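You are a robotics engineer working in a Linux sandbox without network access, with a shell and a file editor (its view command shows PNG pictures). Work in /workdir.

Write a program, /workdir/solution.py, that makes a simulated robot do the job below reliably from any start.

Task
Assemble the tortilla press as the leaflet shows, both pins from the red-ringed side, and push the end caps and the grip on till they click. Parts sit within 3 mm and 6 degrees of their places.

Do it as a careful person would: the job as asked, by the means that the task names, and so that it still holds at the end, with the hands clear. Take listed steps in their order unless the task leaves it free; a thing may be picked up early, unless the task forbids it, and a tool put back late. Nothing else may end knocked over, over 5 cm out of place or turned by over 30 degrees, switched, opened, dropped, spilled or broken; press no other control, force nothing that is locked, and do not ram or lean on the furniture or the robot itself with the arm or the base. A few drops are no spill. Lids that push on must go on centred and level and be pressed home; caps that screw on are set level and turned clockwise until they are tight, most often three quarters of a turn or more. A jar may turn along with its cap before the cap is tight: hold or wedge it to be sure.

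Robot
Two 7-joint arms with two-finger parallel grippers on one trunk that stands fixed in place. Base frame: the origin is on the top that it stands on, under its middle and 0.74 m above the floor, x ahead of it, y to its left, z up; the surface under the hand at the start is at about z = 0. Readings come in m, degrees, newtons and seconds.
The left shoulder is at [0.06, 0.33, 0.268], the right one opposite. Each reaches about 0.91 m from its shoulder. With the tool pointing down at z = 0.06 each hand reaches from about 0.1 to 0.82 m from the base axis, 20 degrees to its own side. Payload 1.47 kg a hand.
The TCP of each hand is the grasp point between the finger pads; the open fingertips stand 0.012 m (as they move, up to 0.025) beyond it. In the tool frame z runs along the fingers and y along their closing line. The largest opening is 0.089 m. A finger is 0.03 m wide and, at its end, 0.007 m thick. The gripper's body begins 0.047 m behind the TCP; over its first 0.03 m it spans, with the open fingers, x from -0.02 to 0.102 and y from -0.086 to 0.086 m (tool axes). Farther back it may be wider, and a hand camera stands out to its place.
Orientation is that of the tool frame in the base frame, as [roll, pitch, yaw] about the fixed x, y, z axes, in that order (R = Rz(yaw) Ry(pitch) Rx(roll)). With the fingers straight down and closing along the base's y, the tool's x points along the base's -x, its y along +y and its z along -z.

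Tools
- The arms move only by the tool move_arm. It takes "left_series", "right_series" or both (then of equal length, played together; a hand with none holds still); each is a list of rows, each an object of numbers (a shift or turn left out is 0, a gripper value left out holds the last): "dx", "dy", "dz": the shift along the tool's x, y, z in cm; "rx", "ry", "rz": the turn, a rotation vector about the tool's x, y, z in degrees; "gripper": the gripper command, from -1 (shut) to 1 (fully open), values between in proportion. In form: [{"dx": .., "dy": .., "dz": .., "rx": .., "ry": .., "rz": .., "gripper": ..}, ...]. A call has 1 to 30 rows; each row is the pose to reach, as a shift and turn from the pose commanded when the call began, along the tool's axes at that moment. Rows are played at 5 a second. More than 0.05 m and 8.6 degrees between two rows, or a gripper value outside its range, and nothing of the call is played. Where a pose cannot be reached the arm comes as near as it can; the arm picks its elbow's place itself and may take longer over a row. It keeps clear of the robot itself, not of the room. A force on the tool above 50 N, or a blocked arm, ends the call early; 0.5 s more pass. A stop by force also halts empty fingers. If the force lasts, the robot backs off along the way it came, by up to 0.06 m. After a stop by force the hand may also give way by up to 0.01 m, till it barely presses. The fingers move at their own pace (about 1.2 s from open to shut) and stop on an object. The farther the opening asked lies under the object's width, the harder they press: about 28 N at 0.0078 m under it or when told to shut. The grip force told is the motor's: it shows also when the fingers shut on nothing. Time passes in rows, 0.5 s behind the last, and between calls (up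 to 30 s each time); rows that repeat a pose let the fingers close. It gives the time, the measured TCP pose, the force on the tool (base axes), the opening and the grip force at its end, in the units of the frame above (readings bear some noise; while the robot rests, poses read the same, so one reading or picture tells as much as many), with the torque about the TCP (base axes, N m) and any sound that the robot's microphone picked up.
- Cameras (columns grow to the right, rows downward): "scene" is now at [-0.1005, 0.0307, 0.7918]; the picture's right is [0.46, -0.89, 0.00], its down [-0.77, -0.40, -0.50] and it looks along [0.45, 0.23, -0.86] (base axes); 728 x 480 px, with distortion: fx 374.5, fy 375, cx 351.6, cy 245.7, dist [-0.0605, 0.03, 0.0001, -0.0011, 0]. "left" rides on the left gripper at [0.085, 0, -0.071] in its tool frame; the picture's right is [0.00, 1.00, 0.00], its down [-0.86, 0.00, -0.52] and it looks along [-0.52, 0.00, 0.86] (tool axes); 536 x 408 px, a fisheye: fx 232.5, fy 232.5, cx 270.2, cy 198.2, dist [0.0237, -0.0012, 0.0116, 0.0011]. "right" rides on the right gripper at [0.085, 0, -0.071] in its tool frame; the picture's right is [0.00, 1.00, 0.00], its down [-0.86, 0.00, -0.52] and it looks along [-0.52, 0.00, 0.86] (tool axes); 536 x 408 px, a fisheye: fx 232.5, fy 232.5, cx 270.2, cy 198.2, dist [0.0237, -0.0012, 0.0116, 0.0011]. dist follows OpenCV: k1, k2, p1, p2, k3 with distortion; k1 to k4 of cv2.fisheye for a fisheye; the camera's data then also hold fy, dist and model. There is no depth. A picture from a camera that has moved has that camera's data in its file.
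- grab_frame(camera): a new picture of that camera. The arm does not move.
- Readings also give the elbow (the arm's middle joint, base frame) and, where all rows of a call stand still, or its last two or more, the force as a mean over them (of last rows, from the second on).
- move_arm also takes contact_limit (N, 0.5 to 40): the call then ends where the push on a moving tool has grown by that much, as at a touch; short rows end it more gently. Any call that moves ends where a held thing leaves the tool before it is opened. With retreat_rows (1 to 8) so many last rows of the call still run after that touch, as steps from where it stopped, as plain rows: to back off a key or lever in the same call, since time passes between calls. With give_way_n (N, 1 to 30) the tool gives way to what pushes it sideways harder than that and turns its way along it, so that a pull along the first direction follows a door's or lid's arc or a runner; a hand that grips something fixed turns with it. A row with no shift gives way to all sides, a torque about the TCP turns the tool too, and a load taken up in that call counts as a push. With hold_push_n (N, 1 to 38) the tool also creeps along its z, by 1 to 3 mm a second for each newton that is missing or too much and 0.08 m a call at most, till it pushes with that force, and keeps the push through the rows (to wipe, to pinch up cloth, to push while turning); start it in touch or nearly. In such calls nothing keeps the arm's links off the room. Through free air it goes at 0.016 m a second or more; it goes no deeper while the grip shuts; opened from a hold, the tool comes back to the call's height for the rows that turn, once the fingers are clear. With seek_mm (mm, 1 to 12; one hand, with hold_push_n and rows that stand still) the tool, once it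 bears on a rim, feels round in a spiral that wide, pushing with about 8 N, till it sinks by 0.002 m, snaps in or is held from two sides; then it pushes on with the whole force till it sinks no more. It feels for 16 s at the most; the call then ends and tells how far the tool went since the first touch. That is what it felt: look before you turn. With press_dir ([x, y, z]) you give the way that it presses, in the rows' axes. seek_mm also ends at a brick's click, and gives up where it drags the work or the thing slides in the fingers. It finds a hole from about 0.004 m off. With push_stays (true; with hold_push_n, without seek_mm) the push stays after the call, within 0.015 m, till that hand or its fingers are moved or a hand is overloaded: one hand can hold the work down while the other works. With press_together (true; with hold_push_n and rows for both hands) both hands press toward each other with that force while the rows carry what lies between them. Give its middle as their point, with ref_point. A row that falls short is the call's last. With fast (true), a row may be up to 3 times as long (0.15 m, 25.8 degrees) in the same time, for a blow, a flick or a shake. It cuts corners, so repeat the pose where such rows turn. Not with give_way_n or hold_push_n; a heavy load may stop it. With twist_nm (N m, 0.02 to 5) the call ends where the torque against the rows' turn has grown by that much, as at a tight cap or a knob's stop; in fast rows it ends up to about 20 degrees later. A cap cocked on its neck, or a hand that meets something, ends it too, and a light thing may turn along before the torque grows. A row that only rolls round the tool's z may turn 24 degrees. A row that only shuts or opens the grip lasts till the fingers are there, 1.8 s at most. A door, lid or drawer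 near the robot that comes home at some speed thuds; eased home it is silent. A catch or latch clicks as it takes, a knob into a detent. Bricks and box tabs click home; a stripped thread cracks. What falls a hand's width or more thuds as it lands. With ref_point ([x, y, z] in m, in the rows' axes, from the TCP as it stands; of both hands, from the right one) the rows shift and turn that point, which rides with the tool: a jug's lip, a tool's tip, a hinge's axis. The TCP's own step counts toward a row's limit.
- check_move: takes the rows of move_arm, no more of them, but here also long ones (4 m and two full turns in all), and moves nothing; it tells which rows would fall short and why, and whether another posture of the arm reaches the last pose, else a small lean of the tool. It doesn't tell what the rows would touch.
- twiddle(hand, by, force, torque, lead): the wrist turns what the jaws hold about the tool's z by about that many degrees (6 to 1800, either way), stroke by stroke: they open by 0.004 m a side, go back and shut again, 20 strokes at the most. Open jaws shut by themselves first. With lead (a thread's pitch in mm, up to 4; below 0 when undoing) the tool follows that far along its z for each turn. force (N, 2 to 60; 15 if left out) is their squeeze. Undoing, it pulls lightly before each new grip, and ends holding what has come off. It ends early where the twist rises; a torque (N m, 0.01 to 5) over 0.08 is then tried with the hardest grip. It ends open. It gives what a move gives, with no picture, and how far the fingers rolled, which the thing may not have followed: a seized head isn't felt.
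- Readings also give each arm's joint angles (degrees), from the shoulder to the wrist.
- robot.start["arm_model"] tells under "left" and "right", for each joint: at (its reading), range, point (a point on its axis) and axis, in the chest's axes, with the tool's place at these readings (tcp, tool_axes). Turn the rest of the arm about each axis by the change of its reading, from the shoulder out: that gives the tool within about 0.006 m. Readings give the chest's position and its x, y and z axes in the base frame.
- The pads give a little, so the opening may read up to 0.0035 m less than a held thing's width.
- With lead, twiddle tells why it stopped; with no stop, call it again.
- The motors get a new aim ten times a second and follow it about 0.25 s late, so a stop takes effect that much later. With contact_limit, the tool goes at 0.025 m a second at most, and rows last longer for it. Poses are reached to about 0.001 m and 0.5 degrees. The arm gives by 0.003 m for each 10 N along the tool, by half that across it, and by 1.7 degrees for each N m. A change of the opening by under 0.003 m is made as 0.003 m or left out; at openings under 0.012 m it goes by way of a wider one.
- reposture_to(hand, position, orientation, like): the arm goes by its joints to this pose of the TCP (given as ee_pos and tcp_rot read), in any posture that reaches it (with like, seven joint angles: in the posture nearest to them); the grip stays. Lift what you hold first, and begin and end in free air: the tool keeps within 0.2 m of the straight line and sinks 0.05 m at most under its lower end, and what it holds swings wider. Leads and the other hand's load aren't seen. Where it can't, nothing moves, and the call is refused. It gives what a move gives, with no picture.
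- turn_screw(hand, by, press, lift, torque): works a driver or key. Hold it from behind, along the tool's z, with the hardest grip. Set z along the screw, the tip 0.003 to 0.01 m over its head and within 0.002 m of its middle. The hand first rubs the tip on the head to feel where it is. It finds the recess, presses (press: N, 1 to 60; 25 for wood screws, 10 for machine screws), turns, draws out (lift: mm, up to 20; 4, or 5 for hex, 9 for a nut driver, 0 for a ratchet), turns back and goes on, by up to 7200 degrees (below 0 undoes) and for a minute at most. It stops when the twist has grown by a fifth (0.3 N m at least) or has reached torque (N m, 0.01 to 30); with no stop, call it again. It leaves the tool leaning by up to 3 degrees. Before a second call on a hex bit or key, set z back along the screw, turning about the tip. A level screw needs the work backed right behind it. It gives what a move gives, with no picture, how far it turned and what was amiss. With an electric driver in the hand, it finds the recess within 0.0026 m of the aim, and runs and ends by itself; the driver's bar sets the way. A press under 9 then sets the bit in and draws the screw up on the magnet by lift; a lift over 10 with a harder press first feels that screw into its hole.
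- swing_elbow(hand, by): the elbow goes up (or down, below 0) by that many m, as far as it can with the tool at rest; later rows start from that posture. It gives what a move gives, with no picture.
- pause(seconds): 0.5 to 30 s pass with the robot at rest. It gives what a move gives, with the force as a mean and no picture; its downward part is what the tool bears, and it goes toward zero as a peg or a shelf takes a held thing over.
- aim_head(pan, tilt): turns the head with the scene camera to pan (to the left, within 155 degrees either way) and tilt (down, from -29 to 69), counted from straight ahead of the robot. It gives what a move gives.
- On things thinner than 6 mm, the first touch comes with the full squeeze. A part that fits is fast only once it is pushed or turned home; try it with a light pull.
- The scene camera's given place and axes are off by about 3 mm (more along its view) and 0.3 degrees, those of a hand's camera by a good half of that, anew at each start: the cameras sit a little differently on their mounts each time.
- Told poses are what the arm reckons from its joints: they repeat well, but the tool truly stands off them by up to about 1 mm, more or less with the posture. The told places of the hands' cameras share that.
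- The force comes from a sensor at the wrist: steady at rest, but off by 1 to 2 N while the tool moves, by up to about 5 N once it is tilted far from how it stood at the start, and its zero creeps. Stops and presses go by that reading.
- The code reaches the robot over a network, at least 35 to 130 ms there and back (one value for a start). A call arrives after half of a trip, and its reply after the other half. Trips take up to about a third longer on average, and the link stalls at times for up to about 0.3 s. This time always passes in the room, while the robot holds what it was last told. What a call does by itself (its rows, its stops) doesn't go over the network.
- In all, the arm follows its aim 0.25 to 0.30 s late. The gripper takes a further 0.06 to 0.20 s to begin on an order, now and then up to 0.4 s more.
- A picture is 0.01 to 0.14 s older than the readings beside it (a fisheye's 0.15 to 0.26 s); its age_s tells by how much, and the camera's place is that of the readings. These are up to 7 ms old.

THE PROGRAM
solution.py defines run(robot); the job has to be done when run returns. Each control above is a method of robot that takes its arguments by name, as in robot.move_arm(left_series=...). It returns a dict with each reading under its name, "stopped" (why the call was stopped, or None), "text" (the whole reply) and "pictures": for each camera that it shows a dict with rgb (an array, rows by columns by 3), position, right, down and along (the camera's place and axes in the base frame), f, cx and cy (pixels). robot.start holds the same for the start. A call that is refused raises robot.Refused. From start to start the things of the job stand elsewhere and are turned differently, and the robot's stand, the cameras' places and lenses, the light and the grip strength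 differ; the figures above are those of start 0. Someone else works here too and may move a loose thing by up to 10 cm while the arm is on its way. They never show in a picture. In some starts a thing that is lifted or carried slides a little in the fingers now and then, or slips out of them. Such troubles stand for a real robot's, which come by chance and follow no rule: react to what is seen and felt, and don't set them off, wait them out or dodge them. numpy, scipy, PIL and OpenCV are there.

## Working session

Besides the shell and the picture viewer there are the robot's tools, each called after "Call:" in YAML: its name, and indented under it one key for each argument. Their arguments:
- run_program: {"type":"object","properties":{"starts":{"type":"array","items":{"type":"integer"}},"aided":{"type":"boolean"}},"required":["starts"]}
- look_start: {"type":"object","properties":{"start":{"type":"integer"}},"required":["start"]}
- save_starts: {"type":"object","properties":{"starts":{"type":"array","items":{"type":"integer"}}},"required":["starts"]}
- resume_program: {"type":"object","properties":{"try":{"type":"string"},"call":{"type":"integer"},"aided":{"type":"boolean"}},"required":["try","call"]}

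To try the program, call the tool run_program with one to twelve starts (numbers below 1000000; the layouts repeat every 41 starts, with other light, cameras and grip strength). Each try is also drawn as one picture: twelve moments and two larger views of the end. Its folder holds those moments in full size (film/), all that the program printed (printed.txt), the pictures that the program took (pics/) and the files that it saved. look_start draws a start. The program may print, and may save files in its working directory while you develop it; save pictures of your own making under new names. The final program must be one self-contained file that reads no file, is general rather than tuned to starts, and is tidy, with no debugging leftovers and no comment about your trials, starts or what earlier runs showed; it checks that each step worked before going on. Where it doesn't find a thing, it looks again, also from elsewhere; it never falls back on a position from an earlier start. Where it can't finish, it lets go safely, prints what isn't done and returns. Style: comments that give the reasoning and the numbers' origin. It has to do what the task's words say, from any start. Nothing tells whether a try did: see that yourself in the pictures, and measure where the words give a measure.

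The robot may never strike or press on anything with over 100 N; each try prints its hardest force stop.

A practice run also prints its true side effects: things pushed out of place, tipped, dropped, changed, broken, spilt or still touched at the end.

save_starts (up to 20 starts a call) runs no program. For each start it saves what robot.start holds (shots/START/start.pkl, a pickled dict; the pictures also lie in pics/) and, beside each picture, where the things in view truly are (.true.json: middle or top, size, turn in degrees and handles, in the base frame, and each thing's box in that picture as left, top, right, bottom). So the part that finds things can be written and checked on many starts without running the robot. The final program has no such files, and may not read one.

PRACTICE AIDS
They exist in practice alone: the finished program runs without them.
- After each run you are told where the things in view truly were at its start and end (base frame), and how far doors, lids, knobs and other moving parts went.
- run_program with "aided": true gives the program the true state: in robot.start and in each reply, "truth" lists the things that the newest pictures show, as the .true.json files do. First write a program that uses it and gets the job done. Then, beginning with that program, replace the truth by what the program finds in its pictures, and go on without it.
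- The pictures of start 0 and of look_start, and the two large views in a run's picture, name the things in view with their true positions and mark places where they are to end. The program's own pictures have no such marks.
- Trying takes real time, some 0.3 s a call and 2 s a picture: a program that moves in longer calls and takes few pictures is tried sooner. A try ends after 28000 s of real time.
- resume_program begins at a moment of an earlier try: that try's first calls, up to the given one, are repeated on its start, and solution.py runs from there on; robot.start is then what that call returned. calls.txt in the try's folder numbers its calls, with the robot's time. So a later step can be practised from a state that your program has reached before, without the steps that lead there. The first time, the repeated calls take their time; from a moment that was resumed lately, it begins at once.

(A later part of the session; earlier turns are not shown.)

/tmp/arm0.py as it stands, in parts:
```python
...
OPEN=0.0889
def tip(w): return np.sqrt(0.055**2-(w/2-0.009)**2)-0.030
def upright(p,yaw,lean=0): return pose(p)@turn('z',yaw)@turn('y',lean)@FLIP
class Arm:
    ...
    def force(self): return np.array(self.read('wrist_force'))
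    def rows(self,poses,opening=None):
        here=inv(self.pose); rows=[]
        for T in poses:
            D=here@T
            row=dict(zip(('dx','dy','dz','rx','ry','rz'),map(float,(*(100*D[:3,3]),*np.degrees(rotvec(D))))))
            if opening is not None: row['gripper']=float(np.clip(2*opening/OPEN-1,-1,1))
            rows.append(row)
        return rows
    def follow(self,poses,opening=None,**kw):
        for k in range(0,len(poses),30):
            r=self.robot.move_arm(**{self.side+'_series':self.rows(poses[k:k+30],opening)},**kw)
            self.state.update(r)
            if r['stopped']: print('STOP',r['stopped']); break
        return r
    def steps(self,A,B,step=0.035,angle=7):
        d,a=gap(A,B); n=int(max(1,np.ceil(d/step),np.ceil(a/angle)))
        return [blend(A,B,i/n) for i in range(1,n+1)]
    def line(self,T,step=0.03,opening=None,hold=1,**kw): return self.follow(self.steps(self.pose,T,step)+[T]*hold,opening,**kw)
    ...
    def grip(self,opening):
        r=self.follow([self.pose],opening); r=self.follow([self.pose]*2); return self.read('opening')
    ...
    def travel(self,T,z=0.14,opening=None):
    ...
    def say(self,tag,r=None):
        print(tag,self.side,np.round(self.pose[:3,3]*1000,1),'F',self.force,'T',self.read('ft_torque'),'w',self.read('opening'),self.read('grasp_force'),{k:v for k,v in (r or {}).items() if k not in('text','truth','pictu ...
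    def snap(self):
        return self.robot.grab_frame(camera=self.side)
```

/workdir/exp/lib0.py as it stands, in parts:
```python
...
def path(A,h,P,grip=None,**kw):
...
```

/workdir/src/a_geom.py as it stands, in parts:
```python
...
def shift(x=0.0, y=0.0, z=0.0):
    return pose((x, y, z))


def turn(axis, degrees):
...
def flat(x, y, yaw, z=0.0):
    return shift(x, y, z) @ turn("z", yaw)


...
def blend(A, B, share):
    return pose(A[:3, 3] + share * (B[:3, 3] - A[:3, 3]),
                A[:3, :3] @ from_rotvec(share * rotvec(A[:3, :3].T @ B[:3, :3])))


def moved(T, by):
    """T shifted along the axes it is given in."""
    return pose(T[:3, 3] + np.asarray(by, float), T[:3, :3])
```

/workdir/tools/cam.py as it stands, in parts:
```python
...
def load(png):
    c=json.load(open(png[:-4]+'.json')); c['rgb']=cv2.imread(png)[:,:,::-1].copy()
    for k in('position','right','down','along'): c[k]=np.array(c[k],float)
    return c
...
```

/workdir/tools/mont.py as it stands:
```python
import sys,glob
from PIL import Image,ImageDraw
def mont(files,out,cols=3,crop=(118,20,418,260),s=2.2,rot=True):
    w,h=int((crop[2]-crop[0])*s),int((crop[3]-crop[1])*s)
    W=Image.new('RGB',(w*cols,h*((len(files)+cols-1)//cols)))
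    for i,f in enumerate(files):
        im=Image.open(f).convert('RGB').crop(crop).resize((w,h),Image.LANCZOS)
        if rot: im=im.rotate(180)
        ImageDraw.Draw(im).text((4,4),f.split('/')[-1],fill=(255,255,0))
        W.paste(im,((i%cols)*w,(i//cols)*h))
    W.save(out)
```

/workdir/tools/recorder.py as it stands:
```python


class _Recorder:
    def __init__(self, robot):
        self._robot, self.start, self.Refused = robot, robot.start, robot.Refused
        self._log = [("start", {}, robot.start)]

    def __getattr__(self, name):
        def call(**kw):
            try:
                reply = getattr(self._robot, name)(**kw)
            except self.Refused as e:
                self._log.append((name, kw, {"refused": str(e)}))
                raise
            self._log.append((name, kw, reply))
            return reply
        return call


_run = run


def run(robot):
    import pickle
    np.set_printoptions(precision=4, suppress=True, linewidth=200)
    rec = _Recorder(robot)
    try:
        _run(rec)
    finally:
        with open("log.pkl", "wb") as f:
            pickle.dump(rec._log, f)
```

Call:
resume_program:
  try: "008_start22"
  call: 124
  aided: true

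```text
start 22: the program ran to its end; ended at 248 s after 49 calls; force stops 0; side effects: none; picture: runs/009_start22/film.png
truly, at the start (base frame, m): tortilla press base middle [0.44, -0.161, 0.036], turned -90.0 degrees; press liner middle [0.426, -0.364, 0.011], turned -177.0 degrees; pressing plate middle [0.431, 0.05, 0.013], turned -99.0 degrees; press lever middle [0.317, 0.195, 0.008], turned -90.0 degrees; press pin middle [0.408, -0.541, 0.02], turned 22.0 degrees; press pin middle [0.463, -0.519, 0.02], turned -158.0 degrees; lever grip middle [0.318, 0.274, 0.011], turned -77.0 degrees; end cap middle [0.295, -0.383, 0.01], turned -113.0 degrees; end cap middle [0.278, -0.453, 0.01], turned -114.0 degrees; pin rest middle [0.433, -0.524, 0.011], turned -68.0 degrees; leaflet middle [0.684, -0.15, 0.133], turned -90.0 degrees
truly, at the end (base frame, m): tortilla press base middle [0.44, -0.163, 0.036], turned -89.0 degrees; press liner middle [0.44, -0.18, 0.035], turned -89.0 degrees; pressing plate middle [0.42, -0.163, 0.041], turned -89.0 degrees; press lever middle [0.441, -0.164, 0.062], turned -89.0 degrees; press pin middle [0.325, -0.166, 0.038], turned 1.0 degrees; press pin middle [0.463, -0.519, 0.02], turned -158.0 degrees; lever grip middle [0.318, 0.274, 0.011], turned -77.0 degrees; end cap middle [0.325, -0.133, 0.038], turned -179.0 degrees; end cap middle [0.278, -0.453, 0.01], turned -114.0 degrees; leaflet middle [0.684, -0.15, 0.133], turned -90.0 degrees; pin rest middle [0.433, -0.524, 0.011], turned -68.0 degrees
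, -0.524, 0.011], 'size': [0.05, 0.1, 0.022], 'yaw': -68.0, 'tilt': 0, 'foot_top_z': [0.0, 0.022]}
at lever left [355.7 195.4  27.8] F [ 0.3  0.  -0.2] T [0.01, 0.03, 0.01] w 0.0348 0.1 {}
gripped left [355.7 195.4  27.9] F [ 0.1  0.  -0.1] T [0.01, -0.12, 0.01] w 0.012 28.0 {}
lifted left [355.2 196.1 117.8] F [ 0.2 -0.3 -1.4] T [0.05, -0.03, 0.0] w 0.012 27.8 {}
lever 0.0060 left [ 479.9 -162.2   86.3] F [ 0.3  0.4 -1.5] T [0.02, -0.03, 0.04] w 0.012 28.1 {}
lever 0.0050 left [ 480.4 -162.4   86.5] F [ 0.3  0.8 -1.3] T [-0.01, 0.0, 0.05] w 0.012 28.1 {}
lever 0.0040 left [ 480.  -162.2   85.3] F [0.3 3.  0.1] T [0.06, 0.04, 0.19] w 0.012 27.7 {}
lever 0.0030 left [ 480.1 -162.3   85.2] F [0.1 3.5 1.4] T [0.09, 0.1, 0.21] w 0.012 28.3 {}
lever 0.0020 left [ 480.6 -162.3   84.5] F [-1.1  5.   3.9] T [0.14, 0.28, 0.28] w 0.012 27.7 {}
lever 0.0010 left [ 481.2 -162.9   82.8] F [0.3 4.2 5.1] T [0.1, 0.34, 0.26] w 0.012 28.1 {}
{'name': 'tortilla press base', 'centre': [0.44, -0.163, 0.036], 'size': [0.176, 0.251, 0.072], 'yaw': -89.0, 'tilt': 0, 'foot_top_z': [0.0, 0.072]}
{'name': 'press liner', 'centre': [0.44, -0.18, 0.035], 'size': [0.192, 0.159, 0.022], 'yaw': -89.0, 'tilt': 0, 'foot_top_z': [0.024, 0.046]}
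{'name': 'pressing plate', 'centre': [0.42, -0.163, 0.041], 'size': [0.168, 0.208, 0.026], 'yaw': -89.0, 'tilt': 0, 'foot_top_z': [0.028, 0.054]}
{'name': 'press lever', 'centre': [0.441, -0.164, 0.062], 'size': [0.012, 0.016, 0.242], 'yaw': -89.0, 'tilt': 90, 'foot_top_z': [0.054, 0.07]}
{'name': 'press pin', 'centre': [0.325, -0.166, 0.038], 'size': [0.02, 0.02, 0.077], 'yaw': 1.0, 'tilt': 90, 'foot_top_z': [0.026, 0.051]}
{'name': 'press pin', 'centre': [0.463, -0.519, 0.02], 'size': [0.02, 0.02, 0.077], 'yaw': -158.0, 'tilt': 90, 'foot_top_z': [0.008, 0.032]}
{'name': 'lever grip', 'centre': [0.318, 0.274, 0.011], 'size': [0.023, 0.023, 0.075], 'yaw': -77.0, 'tilt': 89, 'foot_top_z': [-0.001, 0.023]}
{'name': 'end cap', 'centre': [0.325, -0.133, 0.038], 'size': [0.021, 0.021, 0.018], 'yaw': -179.0, 'tilt': 90, 'foot_top_z': [0.026, 0.051]}
{'name': 'end cap', 'centre': [0.278, -0.453, 0.01], 'size': [0.021, 0.021, 0.018], 'yaw': -114.0, 'tilt': 87, 'foot_top_z': [-0.001, 0.021]}
{'name': 'leaflet', 'centre': [0.684, -0.15, 0.133], 'size': [0.42, 0.193, 0.265], 'yaw': -90.0, 'tilt': 0, 'foot_top_z': [0.0, 0.265]}
{'name': 'pin rest', 'centre': [0.433, -0.524, 0.011], 'size': [0.05, 0.1, 0.022], 'yaw': -68.0, 'tilt': 0, 'foot_top_z': [0.0, 0.022]}
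```

```bash
cd /workdir && cut -c1-200 runs/009_start22/printed.txt | head -30; ls runs/009_start22/pics; python3 -c "
import sys,glob; sys.path.insert(0,'tools')
from mont import *
f=sorted(glob.glob('runs/008_start22/pics/*.png'))[1:]+sorted(glob.glob('runs/009_start22/pics/*.png'))
print(f)
mont(f,'/tmp/m.png',cols=4,crop=(118,80,418,340),s=1.6,rot=False)"
```

```text
off right 0.0010867253827902658 0.6551436895114114 [22.8, -15.4, 9.1, 159.8, 5.2, 35.6, 26.2]
at right [ 325.  -168.4   45.4] F [0.1 0.3 0. ] T [-0.06, -0.01, 0.01] w 0.0888 0.2 {}
sq right [ 325.6 -164.7   48.1] F [-3.1  5.   5.8] T [0.21, 0.02, 0.07] w 0.0816 27.7 {'heard': 'snap'}
time_s: 196.6
left_ee_pos: [0.3497, 0.2996, 0.2]
left_tcp_rot: [-179.9, 0.2, 90.0]
left_wrist_force: [0.5, -0.1, -0.3]
left_mean force: [0.64, -0.11, -0.24]
left_ft_torque: [0.01, 0.06, 0.01]
left_opening: 0.0396
left_grasp_force: 0.0
left_joint angles: [17.8, -35.2, -11.0, 152.4, -6.9, 62.5, 102.1]
left_elbow: [-0.0581, 0.378, 0.537]
right_ee_pos: [0.3256, -0.1647, 0.0481]
right_tcp_rot: [-179.9, -0.5, 1.3]
right_wrist_force: [-3.1, 5.0, 5.8]
right_mean force: [-3.0, 4.76, 5.39]
right_ft_torque: [0.21, 0.02, 0.07]
right_opening: 0.0816
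right_grasp_force: 27.7
right_joint angles: [22.0, -8.0, 10.7, 161.2, 2.9, 26.2, 28.7]
right_elbow: [0.0659, -0.3169, 0.565]
right joints allow a turn about the tool's z of: [150.0, -210.0]
chest position: [0.0001, 0.0003, 0.268]
chest axes: [[1.0, 0.0, 0.0001], [0.0, 1.0, 0.0], [-0.0001, 0.0, 1.0]]
head pan, tilt: [-10.7, 58.6]
heard: snap
sq right [ 325.6 -164.7   48.1] F [-3.2  4.9  5.8] T [0.21, -0.01, 0.07] w 0.0816 27.8 {}
{'name': 'tortilla press base', 'centre': [0.44, -0.163, 0.036], 'size': [0.176, 0.251, 0.072], 'yaw': -89.0, 'tilt': 0, 'foot_top_z': [0.0, 0.072]}
{'name': 'press liner', 'centre': [0.44, -0.18, 0.035], 'size': [0.192, 0.159, 0.022], 'yaw': -89.0, 'tilt': 0, 'foot_top_z': [0.024, 0.046]}
151_right.json
151_right.png
158_right.json
158_right.png
160_right.json
160_right.png
164_right.json
164_right.png
168_right.json
168_right.png
178_left.json
178_left.png
188_left.json
188_left.png
194_left.json
194_left.png
201_left.json
201_left.png
206_left.json
206_left.png
['runs/008_start22/pics/113_right.png', 'runs/008_start22/pics/122_right.png', 'runs/008_start22/pics/128_right.png', 'runs/008_start22/pics/145_right.png', 'runs/008_start22/pics/150_right.png', 'runs/009_start22/pics/151_right.png', 'runs/009_start22/pics/158_right.png', 'runs/009_start22/pics/160_right.png', 'runs/009_start22/pics/164_right.png', 'runs/009_start22/pics/168_right.png', 'runs/009_start22/pics/178_left.png', 'runs/009_start22/pics/188_left.png', 'runs/009_start22/pics/194_left.png', 'runs/009_start22/pics/201_left.png', 'runs/009_start22/pics/206_left.png']
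```

View /tmp/m.png

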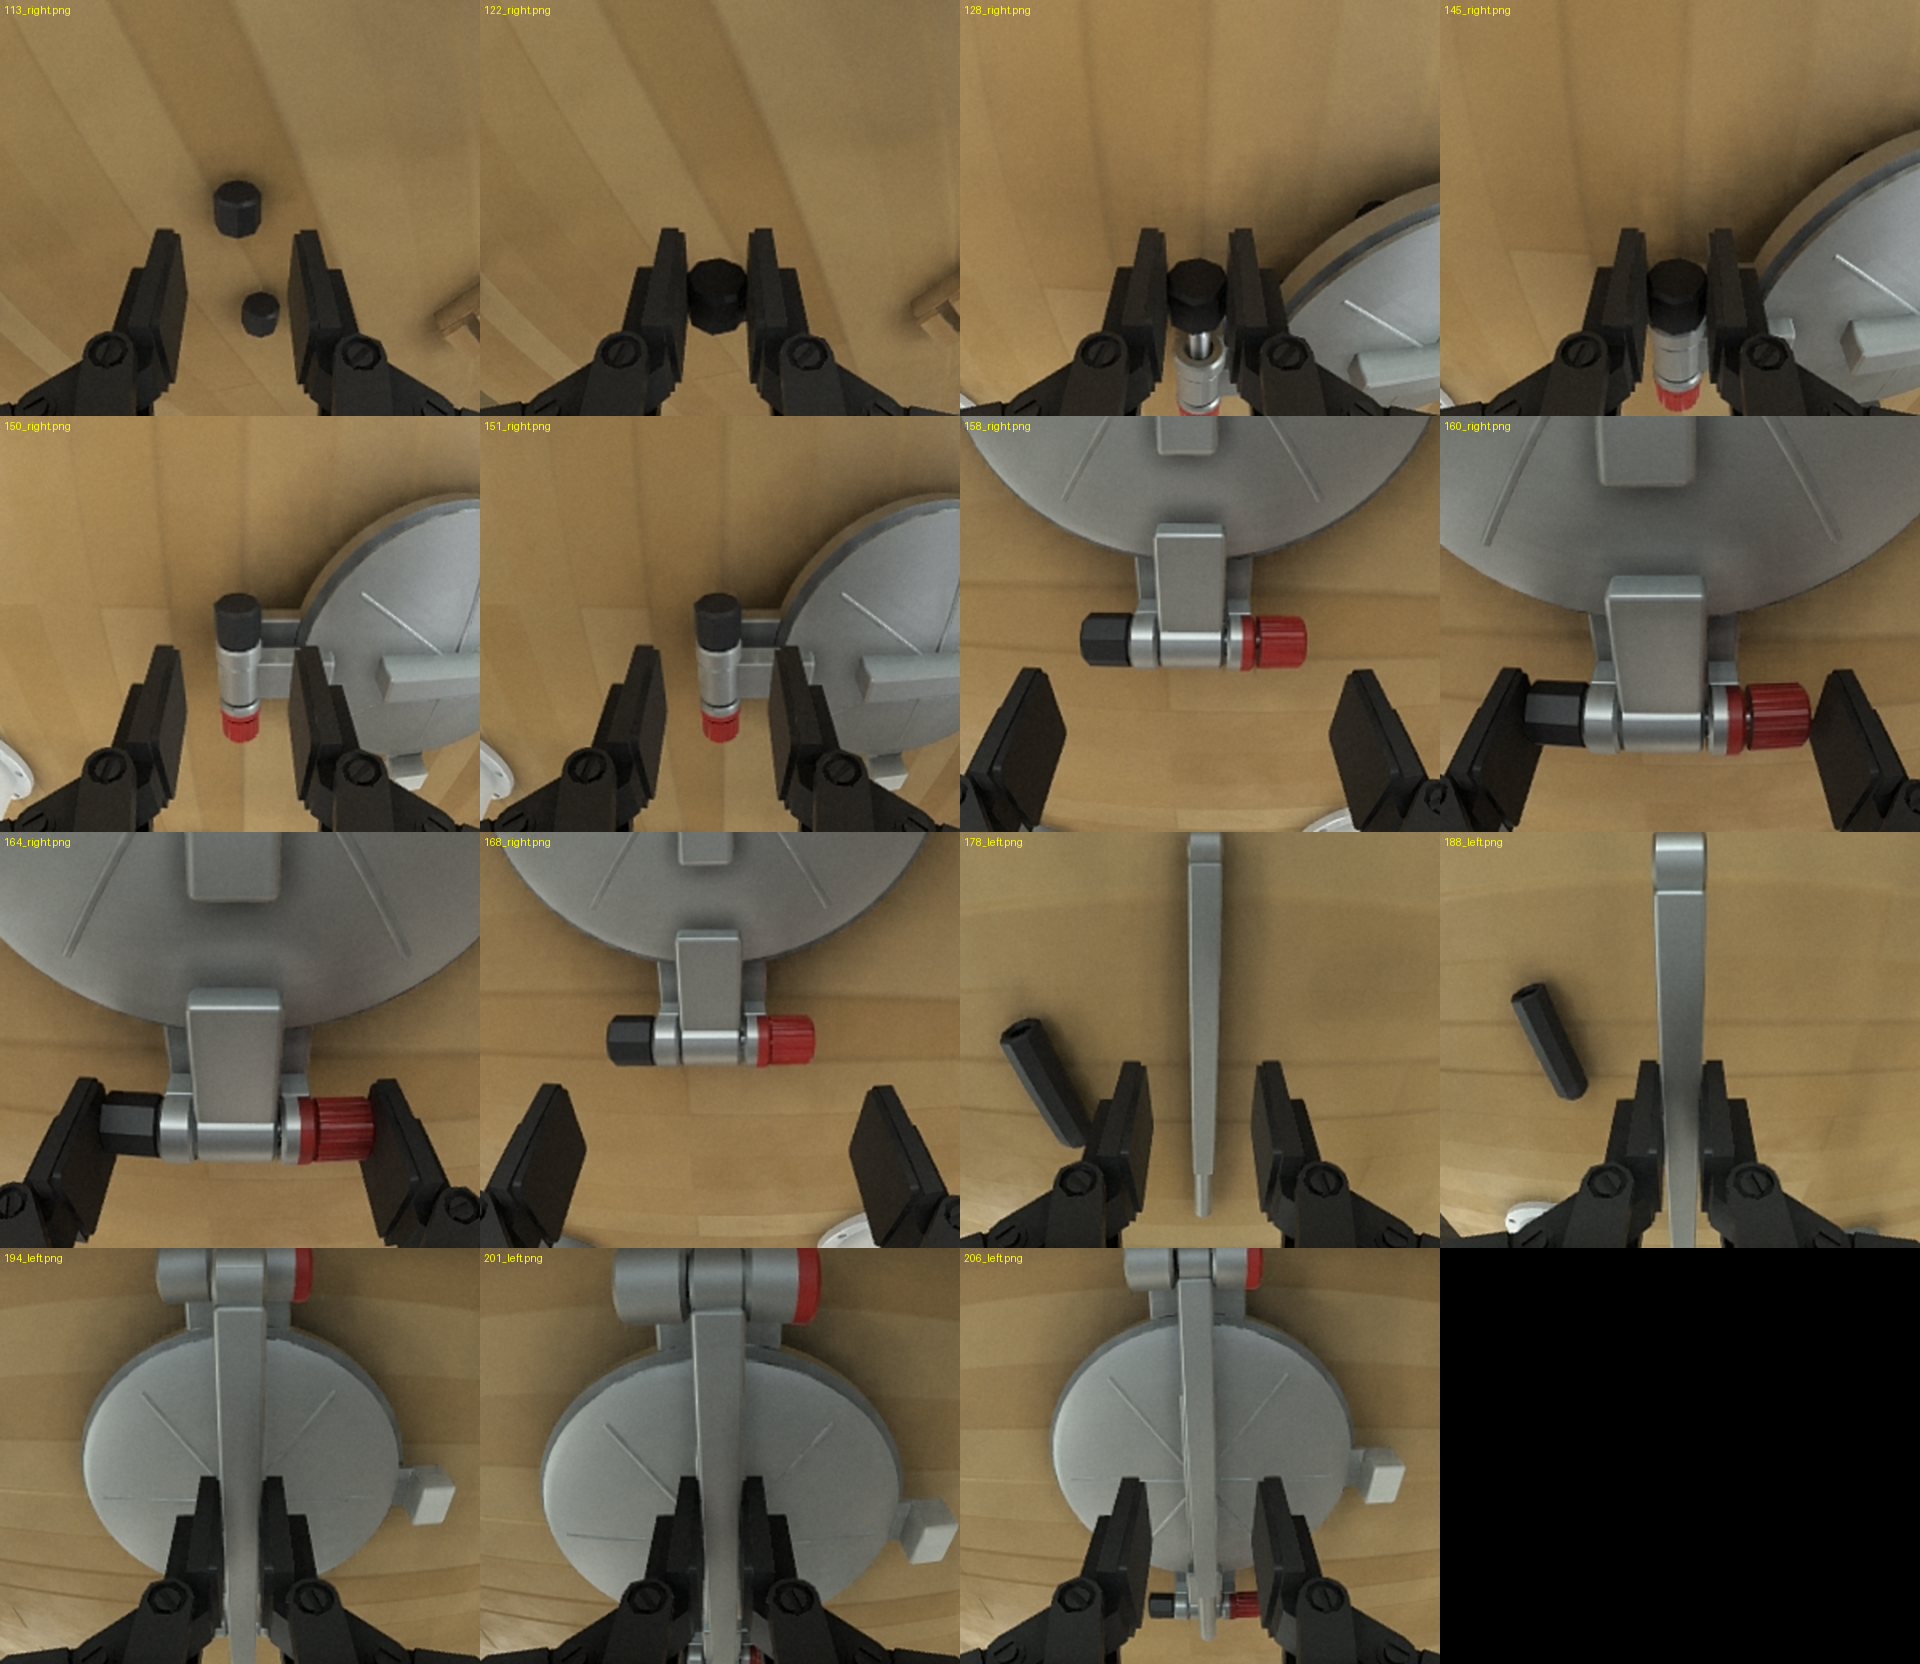

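```bash
cd /workdir && tail -1 runs/009_start22/calls.txt; python3 - <<'EOF'
import pickle,numpy as np
L=pickle.load(open('runs/007_start22/log.pkl','rb'))
s=L[0][2]
for side in('left','right'):
    print(side)
    m=s['arm_model'][side]
    print(m if not isinstance(m,dict) else '\n'.join(f'{k}: {v}' for k,v in m.items()))
print([k for k in s if k not in('pictures','truth','text','arm_model')])
EOF
cat > exp/e6.py <<'EOF'

def run(robot):
    S=dict(robot.start); S.update(robot.pause(seconds=0.5)); L,R=Arm(robot,'left',S),Arm(robot,'right',S)
    B=flat(.4402,-.1632,-89.2)
    Tg=flat(.3544,.2827,13.4,.011); Gg=upright((-.045,0,-.008+tip(.022)),180)
    L.travel(moved(Tg@Gg,(0,0,.05)),opening=0.04)
    T=flat(.4711,-.5392,-68.6,.0195); G=upright((.0175,0,-.010+tip(.02)),0)
    R.travel(moved(T@G,(0,0,.05)),opening=0.035); R.line(T@G); R.say('at pin'); R.grip(0); R.say('gripped')
    R.line(moved(T@G,(0,0,.06)))
    H=lambda x:B@shift(x,.115,.0615)@G
    R.travel(H(.0227+.060+.008)); R.snap()
    for x in np.arange(.085,.019,-.005):
        r=R.line(H(x),step=0.002,contact_limit=8); R.say(f'pin {x:.3f}',r)
        if r['stopped']: break
    R.grip(0.035); R.line(moved(R.pose,(0,0,.07))); R.snap()
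    # hold the lever
    K=B@upright((0,.07,.062-.006+tip(.012)),0)@turn('z',90)
    R.travel(moved(K,(0,0,.04)),opening=0.035,z=0.13); R.snap(); R.line(K); R.grip(0); R.say('holding')
    L.snap(); L.line(Tg@Gg); L.grip(0); L.say('gripped'); L.line(moved(Tg@Gg,(0,0,.09))); L.snap()
    H=lambda y:B@shift(0,y,.062)@turn('z',90)@Gg
    L.travel(H(-.127),z=0.12); L.snap(); robot.grab_frame(camera='scene')
    for y in list(np.arange(-.12,-.07,.005))+list(np.arange(-.07,-.048,.001)):
        r=L.line(H(y),step=0.002,hold=2); L.say(f'grip {y:.4f}',r); print('      R',R.force)
        if r['stopped'] or abs(L.force[0])>30: break
    L.snap(); print(r['text'])
    L.grip(0.04); L.line(moved(L.pose,(0,0,.07))); r=L.snap()
    for t in r['truth']: print(t)
EOF
cat src/a_geom.py exp/arm0.py exp/e6.py tools/recorder.py > solution.py
```

```text
173 247.9 s grab_frame
left
at: [27.87, 7.06, 11.39, 91.38, -1.42, 81.7, -140.63]
range: [[-175.0, 175.0], [-116.0, 118.0], [-175.0, 175.0], [-3.0, 181.0], [-175.0, 175.0], [-95.0, 178.0], [-175.0, 175.0]]
point: [[0.06, 0.33, 0.0], [0.06, 0.33, 0.0], [0.0918, 0.3132, 0.2908], [0.1321, 0.2801, 0.2845], [0.404, 0.0595, 0.3117], [0.404, 0.0595, 0.3117], [0.4628, 0.0113, 0.2147]]
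axis: [[0.0, 0.0, -1.0], [0.4674, 0.8841, 0.0], [-0.1086, 0.0574, -0.9924], [0.6314, 0.7751, -0.0243], [-0.765, 0.6277, 0.1443], [0.6343, 0.7731, 0.0002], [-0.0002, -0.0001, 1.0]]
slides: [False, False, False, False, False, False, False]
tcp: [0.4628, 0.0114, 0.0649]
tool_axes: [[-1.0, 0.0001, -0.0002], [0.0001, 1.0, 0.0001], [0.0002, 0.0001, -1.0]]
right
at: [-59.45, -30.73, 32.55, 130.67, 16.41, 76.53, 145.36]
range: [[-175.0, 175.0], [-116.0, 118.0], [-175.0, 175.0], [-3.0, 181.0], [-175.0, 175.0], [-95.0, 178.0], [-175.0, 175.0]]
point: [[0.06, -0.33, 0.0], [0.06, -0.33, 0.0], [-0.0161, -0.2011, 0.2519], [0.0275, -0.2195, 0.2745], [0.3283, -0.4006, 0.2668], [0.3283, -0.4006, 0.2668], [0.3908, -0.4437, 0.1698]]
axis: [[0.0, 0.0, 1.0], [0.8612, 0.5083, 0.0], [-0.2598, 0.4401, 0.8596], [0.4908, 0.8268, -0.2749], [0.8001, -0.5526, -0.2335], [0.5683, 0.8229, -0.0003], [-0.0007, 0.0001, -1.0]]
slides: [False, False, False, False, False, False, False]
tcp: [0.3907, -0.4437, 0.02]
tool_axes: [[-1.0, -0.0001, 0.0007], [-0.0001, 1.0, 0.0001], [-0.0007, 0.0001, -1.0]]
['stopped', 'time_s', 'left_ee_pos', 'left_tcp_rot', 'left_wrist_force', 'left_ft_torque', 'left_opening', 'left_grasp_force', 'left_joint angles', 'left_elbow', 'right_ee_pos', 'right_tcp_rot', 'right_wrist_force', 'right_ft_torque', 'right_opening', 'right_grasp_force', 'right_joint angles', 'right_elbow', 'chest position', 'chest axes', 'head pan, tilt']
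```

Call:
resume_program:
  try: "009_start22"
  call: 173
  aided: true

```text
start 22: the program ran to its end; ended at 383 s after 95 calls; force stops 0; side effects: press lever is still touched; picture: runs/010_start22/film.png
truly, at the start (base frame, m): tortilla press base middle [0.44, -0.161, 0.036], turned -90.0 degrees; press liner middle [0.426, -0.364, 0.011], turned -177.0 degrees; pressing plate middle [0.431, 0.05, 0.013], turned -99.0 degrees; press lever middle [0.317, 0.195, 0.008], turned -90.0 degrees; press pin middle [0.408, -0.541, 0.02], turned 22.0 degrees; press pin middle [0.463, -0.519, 0.02], turned -158.0 degrees; lever grip middle [0.318, 0.274, 0.011], turned -77.0 degrees; end cap middle [0.295, -0.383, 0.01], turned -113.0 degrees; end cap middle [0.278, -0.453, 0.01], turned -114.0 degrees; pin rest middle [0.433, -0.524, 0.011], turned -68.0 degrees; leaflet middle [0.684, -0.15, 0.133], turned -90.0 degrees
truly, at the end (base frame, m): tortilla press base middle [0.443, -0.163, 0.036], turned -90.0 degrees; press liner middle [0.443, -0.18, 0.035], turned -90.0 degrees; pressing plate middle [0.423, -0.163, 0.041], turned -90.0 degrees; press lever middle [0.444, -0.164, 0.063], turned -90.0 degrees; press pin middle [0.328, -0.165, 0.038], turned 0.0 degrees; press pin middle [0.558, -0.164, 0.062], turned -179.0 degrees; lever grip middle [0.345, -0.165, 0.065], turned -90.0 degrees; end cap middle [0.328, -0.131, 0.038], turned -180.0 degrees; end cap middle [0.278, -0.453, 0.01], turned -114.0 degrees; leaflet middle [0.684, -0.15, 0.133], turned -90.0 degrees; pin rest middle [0.433, -0.524, 0.011], turned -68.0 degrees
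: 379.7
left_ee_pos: [0.3406, -0.1648, 0.0787]
left_tcp_rot: [-179.8, -0.2, -179.4]
left_wrist_force: [-18.4, -0.4, -0.6]
left_ft_torque: [-0.04, -0.03, -0.15]
left_opening: 0.0213
left_grasp_force: 28.1
left_joint angles: [58.1, 28.9, 2.6, 103.5, -1.3, 47.5, -118.1]
left_elbow: [0.1568, 0.1701, 0.499]
left hand out of reach, approached as far as the arm can: row 2 (row 2: the arm would meet the other arm; short by 0.003 m and 0.0 degrees)
right_ee_pos: [0.5149, -0.1635, 0.0814]
right_tcp_rot: [-179.9, 0.3, -179.5]
right_wrist_force: [9.8, 1.4, 0.1]
right_ft_torque: [0.02, 0.05, 0.1]
right_opening: 0.012
right_grasp_force: 27.9
right_joint angles: [-5.7, 16.6, 26.4, 124.4, -11.5, 41.1, -152.0]
right_elbow: [0.1902, -0.32, 0.5349]
left joints allow a turn about the tool's z of: [80.0, 0.0]
chest position: [0.0001, 0.0003, 0.268]
chest axes: [[1.0, 0.0, 0.0], [0.0, 1.0, 0.0], [0.0, 0.0, 1.0]]
head pan, tilt: [-10.7, 58.6]
{'name': 'tortilla press base', 'centre': [0.443, -0.163, 0.036], 'size': [0.176, 0.251, 0.072], 'yaw': -90.0, 'tilt': 0, 'foot_top_z': [0.0, 0.072]}
{'name': 'press liner', 'centre': [0.443, -0.18, 0.035], 'size': [0.192, 0.159, 0.022], 'yaw': -90.0, 'tilt': 0, 'foot_top_z': [0.024, 0.046]}
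{'name': 'pressing plate', 'centre': [0.423, -0.163, 0.041], 'size': [0.168, 0.208, 0.026], 'yaw': -90.0, 'tilt': 0, 'foot_top_z': [0.028, 0.054]}
{'name': 'press lever', 'centre': [0.444, -0.164, 0.063], 'size': [0.012, 0.016, 0.242], 'yaw': -90.0, 'tilt': 89, 'foot_top_z': [0.054, 0.073]}
{'name': 'press pin', 'centre': [0.328, -0.165, 0.038], 'size': [0.02, 0.02, 0.077], 'yaw': 0.0, 'tilt': 90, 'foot_top_z': [0.026, 0.051]}
{'name': 'press pin', 'centre': [0.558, -0.164, 0.062], 'size': [0.02, 0.02, 0.077], 'yaw': -179.0, 'tilt': 90, 'foot_top_z': [0.049, 0.074]}
{'name': 'lever grip', 'centre': [0.345, -0.165, 0.065], 'size': [0.023, 0.023, 0.075], 'yaw': -90.0, 'tilt': 89, 'foot_top_z': [0.053, 0.077]}
{'name': 'end cap', 'centre': [0.328, -0.131, 0.038], 'size': [0.021, 0.021, 0.018], 'yaw': -180.0, 'tilt': 90, 'foot_top_z': [0.026, 0.051]}
{'name': 'end cap', 'centre': [0.278, -0.453, 0.01], 'size': [0.021, 0.021, 0.018], 'yaw': -114.0, 'tilt': 87, 'foot_top_z': [-0.001, 0.021]}
{'name': 'leaflet', 'centre': [0.684, -0.15, 0.133], 'size': [0.42, 0.193, 0.265], 'yaw': -90.0, 'tilt': 0, 'foot_top_z': [0.0, 0.265]}
{'name': 'pin rest', 'centre': [0.433, -0.524, 0.011], 'size': [0.05, 0.1, 0.022], 'yaw': -68.0, 'tilt': 0, 'foot_top_z': [0.0, 0.022]}
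```

```bash
cd /workdir && cut -c1-260 runs/010_start22/printed.txt | grep -v "^{" | head -90
```

```text
at pin right [ 477.3 -555.    34.4] F [0.2 0.1 0.1] T [-0.03, 0.01, 0.02] w 0.0348 0.0 {}
gripped right [ 477.3 -555.    34.6] F [0.  0.2 0.3] T [-0.04, -0.02, 0.02] w 0.0192 27.7 {}
pin 0.085 right [ 556.8 -263.6   77.2] F [ 0.  -0.3 -0.2] T [0.02, -0.02, 0.02] w 0.0192 28.1 {}
pin 0.080 right [ 556.3 -259.8   75.5] F [ 0.1 -0.2 -0.4] T [-0.01, -0.01, 0.02] w 0.0192 28.0 {}
pin 0.075 right [ 556.6 -253.7   77.1] F [ 1.  -0.4 -1.5] T [-0.13, -0.03, -0.06] w 0.0192 28.0 {}
pin 0.070 right [ 556.1 -248.9   76.6] F [ 1.7 -0.2 -0.4] T [-0.06, -0.06, -0.1] w 0.0192 27.7 {}
pin 0.065 right [ 556.3 -244.1   76.3] F [ 0.3  0.  -0.2] T [-0.01, -0.01, 0.0] w 0.0192 28.4 {}
pin 0.060 right [ 556.1 -239.2   76.7] F [ 0.   0.  -0.3] T [-0.03, -0.03, 0.02] w 0.0192 27.6 {}
pin 0.055 right [ 556.4 -233.9   76.2] F [ 0.   0.2 -0.4] T [-0.06, 0.02, 0.02] w 0.0192 27.9 {}
pin 0.050 right [ 556.3 -228.9   77.1] F [-0.3  0.1 -0.2] T [-0.05, -0.04, 0.03] w 0.0192 28.0 {}
pin 0.045 right [ 556.1 -224.4   76.1] F [-0.1  0.2  0.8] T [-0.05, -0.01, 0.02] w 0.0192 28.0 {}
pin 0.040 right [ 555.7 -218.8   76.4] F [0.4 0.  0.3] T [0.0, -0.01, 0.0] w 0.0192 27.9 {}
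pin 0.035 right [ 556.1 -214.4   76.6] F [ 0.   0.1 -0.2] T [-0.04, -0.02, 0.01] w 0.0192 28.4 {}
pin 0.030 right [ 556.  -208.8   76.3] F [1.5 0.  0.1] T [-0.02, 0.02, -0.04] w 0.0192 28.3 {}
pin 0.025 right [ 555.4 -204.5   76.7] F [ 0.6  0.1 -0.2] T [-0.06, -0.03, -0.02] w 0.0192 28.3 {}
pin 0.020 right [ 556.  -201.4   76.2] F [-1.8 -3.7  1. ] T [-0.11, 0.01, 0.08] w 0.0192 27.3 {}
holding right [ 510.6 -162.1   81.1] F [-0.6  2.  -0.1] T [0.06, -0.04, 0.11] w 0.012 27.7 {}
gripped left [311.1 272.4  27.7] F [ 0.  -0.1 -0.1] T [0.03, -0.01, 0.01] w 0.0213 28.2 {}
grip -0.1200 left [ 275.1 -165.8   78.8] F [ 0.2 -0.1 -0.8] T [0.01, 0.01, 0.01] w 0.0213 28.1 {}
      R [ 0.3  1.8 -0.3]
grip -0.1150 left [ 280.5 -164.7   78.5] F [ 0.3  0.  -0.8] T [-0.01, 0.02, 0.01] w 0.0213 27.2 {}
      R [ 0.3  2.  -0.1]
grip -0.1100 left [ 285.  -165.5   79.4] F [ 0.3 -0.1 -1.1] T [0.01, 0.02, 0.01] w 0.0213 27.7 {}
      R [ 0.6  1.9 -0.2]
grip -0.1050 left [ 290.5 -165.3   79.1] F [ 0.1 -0.7 -1.1] T [0.1, 0.0, 0.02] w 0.0213 28.1 {}
      R [-0.1  1.7  0. ]
grip -0.1000 left [ 295.  -165.2   78.8] F [ 0.3  0.1 -1.1] T [-0.01, 0.03, 0.01] w 0.0213 27.8 {}
      R [ 0.2  1.6 -0.2]
grip -0.0950 left [ 300.2 -165.    78.6] F [ 0.3 -0.1 -0.9] T [0.01, 0.03, 0.0] w 0.0213 28.1 {}
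      R [ 0.1  1.6 -0.1]
grip -0.0900 left [ 305.4 -166.    79.2] F [ 0.2  0.2 -0.9] T [0.03, -0.02, 0.02] w 0.0213 28.0 {}
      R [ 0.   1.5 -0.1]
grip -0.0850 left [ 310.3 -164.2   79.2] F [ 0.4 -0.3 -0.9] T [0.02, 0.02, 0.0] w 0.0213 28.0 {}
      R [ 0.4  2.  -0.1]
grip -0.0800 left [ 314.6 -165.3   78.8] F [ 0.6 -0.4 -0.8] T [0.06, 0.07, 0.0] w 0.0213 27.6 {}
      R [ 0.3  1.9 -0.1]
grip -0.0750 left [ 320.6 -165.    79.1] F [ 0.6 -0.3 -0.7] T [0.05, 0.06, 0.01] w 0.0213 27.9 {}
      R [0.  1.9 0. ]
grip -0.0700 left [ 325.1 -164.9   78.9] F [ 0.4 -0.2 -1. ] T [0.03, 0.04, 0.0] w 0.0213 28.3 {}
      R [0.  1.8 0. ]
grip -0.0690 left [ 325.9 -165.    79.3] F [ 0.2 -0.2 -1.7] T [0.02, 0.03, 0.01] w 0.0213 27.8 {}
      R [0.2 1.8 0. ]
grip -0.0680 left [ 327.3 -164.3   79.3] F [ 0.3 -0.2 -1.4] T [0.02, 0.04, 0.01] w 0.0213 27.9 {}
      R [ 0.1  2.  -0.1]
grip -0.0670 left [ 328.3 -164.5   79.2] F [ 0.2 -0.4 -0.8] T [0.04, 0.01, 0.01] w 0.0213 27.5 {}
      R [-0.3  1.8 -0.1]
grip -0.0660 left [ 329.4 -165.5   79.1] F [ 0.3 -0.2 -0.9] T [0.07, 0.01, 0.02] w 0.0213 27.7 {}
      R [-0.2  1.7 -0.1]
grip -0.0650 left [ 329.6 -164.6   78.5] F [-1.5 -0.4  0.6] T [0.04, -0.15, 0.0] w 0.0213 27.4 {}
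      R [0.6 1.7 0. ]
grip -0.0640 left [ 331.7 -164.5   78.6] F [ 0.6 -0.2 -0.5] T [0.05, 0.02, 0.01] w 0.0213 27.8 {}
      R [ 0.2  1.9 -0.1]
grip -0.0630 left [ 332.3 -164.7   79.3] F [ 0.3 -0.1 -1.3] T [0.02, 0.04, 0.01] w 0.0213 27.7 {}
      R [ 0.   2.  -0.1]
grip -0.0620 left [ 333.  -164.7   78.9] F [ 0.5 -0.3 -1. ] T [0.05, 0.05, 0.0] w 0.0213 27.3 {}
      R [-0.3  2.  -0.1]
grip -0.0610 left [ 334.  -164.9   79. ] F [ 0.2 -0.2 -0.9] T [0.03, 0.01, 0.0] w 0.0213 27.4 {}
      R [-0.3  2.1  0. ]
grip -0.0600 left [ 334.6 -164.1   78.8] F [-1.2 -0.4 -0.7] T [0.02, 0.01, -0.01] w 0.0213 27.8 {}
      R [ 0.4  2.2 -0.2]
grip -0.0590 left [ 335.6 -164.9   78.3] F [-3.4  0.3 -0.3] T [0.03, -0.04, 0.02] w 0.0213 27.5 {}
      R [ 2.2  1.8 -0.1]
grip -0.0580 left [ 335.8 -165.    78.7] F [-4.7  0.3 -1. ] T [0.06, -0.02, 0.03] w 0.0213 27.8 {}
      R [ 2.5  2.  -0.1]
grip -0.0570 left [ 336.1 -164.9   78.7] F [-7.5 -0.2 -0.3] T [0.09, -0.05, 0.04] w 0.0213 28.5 {}
      R [ 2.7  2.1 -0.1]
grip -0.0560 left [ 336.3 -165.1   78.8] F [-11.3   0.2  -0.2] T [0.06, 0.02, 0.06] w 0.0213 27.9 {}
      R [3. 2. 0.]
grip -0.0550 left [ 337.  -165.1   78.5] F [-14.2  -0.2  -0.9] T [0.1, 0.14, 0.01] w 0.0213 27.5 {}
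      R [4.1 1.9 0.2]
grip -0.0540 left [ 339.3 -165.9   79.2] F [-16.7  -0.2  -0.6] T [0.02, 0.02, -0.06] w 0.0213 28.2 {'heard': 'snap'}
      R [6.9 1.3 0.3]
grip -0.0530 left [ 340.3 -165.    78.8] F [-18.4  -1.2  -0.4] T [0.09, -0.01, -0.1] w 0.0213 27.9 {}
      R [9.  1.6 0.1]
grip -0.0520 left [ 340.3 -164.9   78.8] F [-18.2  -1.2  -0.5] T [0.09, 0.1, -0.08] w 0.0213 28.4 {}
      R [8.8 1.4 0.1]
grip -0.0510 left [ 340.4 -164.8   78.7] F [-18.8  -0.9  -0.4] T [0.04, -0.09, -0.12] w 0.0213 27.6 {}
      R [9.4 1.5 0.1]
grip -0.0500 left [ 340.5 -164.9   78.7] F [-19.3  -0.6   0.3] T [0.05, -0.02, -0.08] w 0.0213 27.8 {}
      R [10.2  1.8  0.2]
grip -0.0490 left [ 340.6 -164.9   78.7] F [-19.3  -0.5   0. ] T [0.05, 0.05, -0.06] w 0.0213 28.0 {}
      R [10.1  1.5  0.2]
grip -0.0480 left [ 340.6 -164.8   78.7] F [-18.4  -0.4  -0.6] T [-0.04, -0.03, -0.15] w 0.0213 28.1 {}
      R [9.8 1.4 0.1]
time_s: 379.7
left_ee_pos: [0.3406, -0.1648, 0.0787]
left_tcp_rot: [-179.8, -0.2, -179.4]
left_wrist_force: [-18.4, -0.4, -0.6]
left_ft_torque: [-0.04, -0.03, -0.15]
left_opening: 0.0213
```

View /workdir/runs/010_start22/film.png

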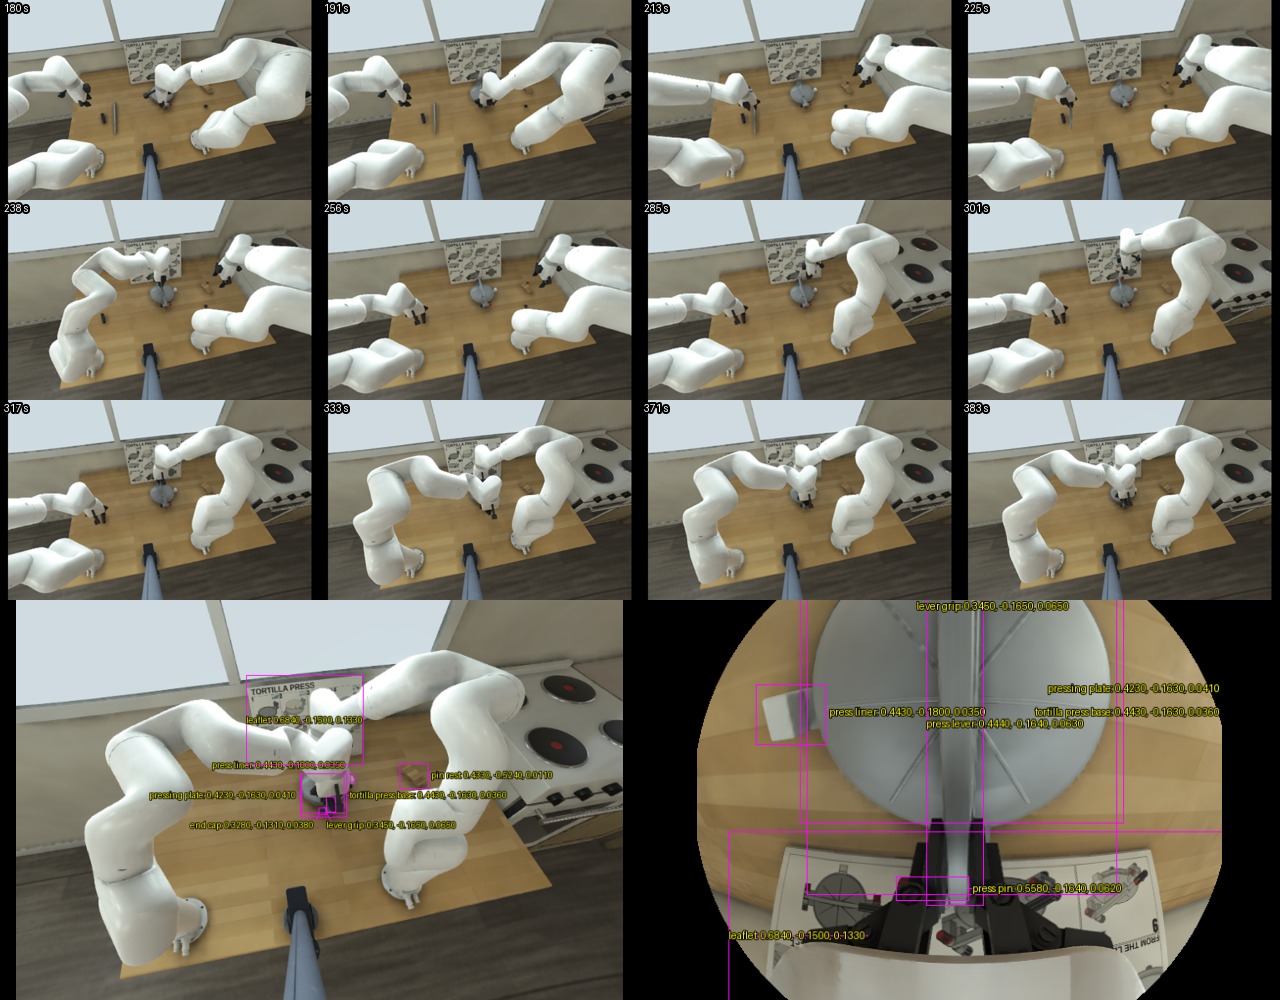

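```bash
cd /workdir
tail -1 runs/010_start22/calls.txt; cat > exp/e7.py <<'EOF'

def run(robot):
    S=dict(robot.start); S.update(robot.pause(seconds=0.5)); L,R=Arm(robot,'left',S),Arm(robot,'right',S)
    L.travel(upright((.35,.45,.2),120))
    R.grip(0.05); R.line(moved(R.pose,(0,0,.05)))
    B=flat(.443,-.163,-90); K=upright((0,.115,.061-.008+tip(.08)),-90)
    R.travel(moved(B@K,(0,0,.04)),opening=OPEN,z=0.1); R.line(B@K); R.grip(0); R.say('ears')
    B2=flat(.36,-.02,-45)
    for s in np.arange(.1,1.01,.1):
        r=R.follow(R.steps(R.pose,blend(B,B2,s)@K,step=0.008,angle=2)); R.say('drag',r)
    R.grip(OPEN); R.line(moved(R.pose,(0,0,.06))); R.snap()
    R.travel(upright((.35,-.5,.2),-90))
    print(robot.check_move(left_series=L.rows([upright((.2,.33,.03),0),upright((.15,.25,.03),0),upright((.15,.1,.03),0),upright((.05,.1,.03),0),upright((.3,-.5,.2),0)])))
EOF
cat src/a_geom.py exp/arm0.py exp/e7.py tools/recorder.py > solution.py
```

```text
268 383.1 s grab_frame
```

Call:
resume_program:
  try: "010_start22"
  call: 268
  aided: true

```text
start 22: the program crashed; ended at 386 s after 3 calls; force stops 0; side effects: press lever is still touched; picture: runs/011_start22/film.png
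truly, at the start (base frame, m): tortilla press base middle [0.44, -0.161, 0.036], turned -90.0 degrees; press liner middle [0.426, -0.364, 0.011], turned -177.0 degrees; pressing plate middle [0.431, 0.05, 0.013], turned -99.0 degrees; press lever middle [0.317, 0.195, 0.008], turned -90.0 degrees; press pin middle [0.408, -0.541, 0.02], turned 22.0 degrees; press pin middle [0.463, -0.519, 0.02], turned -158.0 degrees; lever grip middle [0.318, 0.274, 0.011], turned -77.0 degrees; end cap middle [0.295, -0.383, 0.01], turned -113.0 degrees; end cap middle [0.278, -0.453, 0.01], turned -114.0 degrees; pin rest middle [0.433, -0.524, 0.011], turned -68.0 degrees; leaflet middle [0.684, -0.15, 0.133], turned -90.0 degrees
truly, at the end (base frame, m): tortilla press base middle [0.443, -0.163, 0.036], turned -90.0 degrees; press liner middle [0.443, -0.18, 0.035], turned -90.0 degrees; pressing plate middle [0.423, -0.163, 0.041], turned -90.0 degrees; press lever middle [0.443, -0.164, 0.062], turned -90.0 degrees; press pin middle [0.328, -0.165, 0.038], turned 0.0 degrees; press pin middle [0.558, -0.164, 0.062], turned -180.0 degrees; lever grip middle [0.345, -0.165, 0.062], turned -90.0 degrees; end cap middle [0.328, -0.131, 0.038], turned -180.0 degrees; end cap middle [0.278, -0.453, 0.01], turned -114.0 degrees; leaflet middle [0.684, -0.15, 0.133], turned -90.0 degrees; pin rest middle [0.433, -0.524, 0.011], turned -68.0 degrees
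Traceback (most recent call last):
  File "solution.py", line 190, in run
    _run(rec)
    ~~~~^^^^^
  File "solution.py", line 153, in run
    L.travel(upright((.35,.45,.2),120))
    ~~~~~~~~^^^^^^^^^^^^^^^^^^^^^^^^^^^
  File "solution.py", line 142, in travel
    r=self.follow(P[1:]+[T],opening); self.settle(T)
  File "solution.py", line 112, in follow
    r=self.robot.move_arm(**{self.side+'_series':self.rows(poses[k:k+30],opening)},**kw)
  File "solution.py", line 173, in call
    reply = getattr(self._robot, name)(**kw)
Refused: row 1 steps farther than a row can; nothing moved
```

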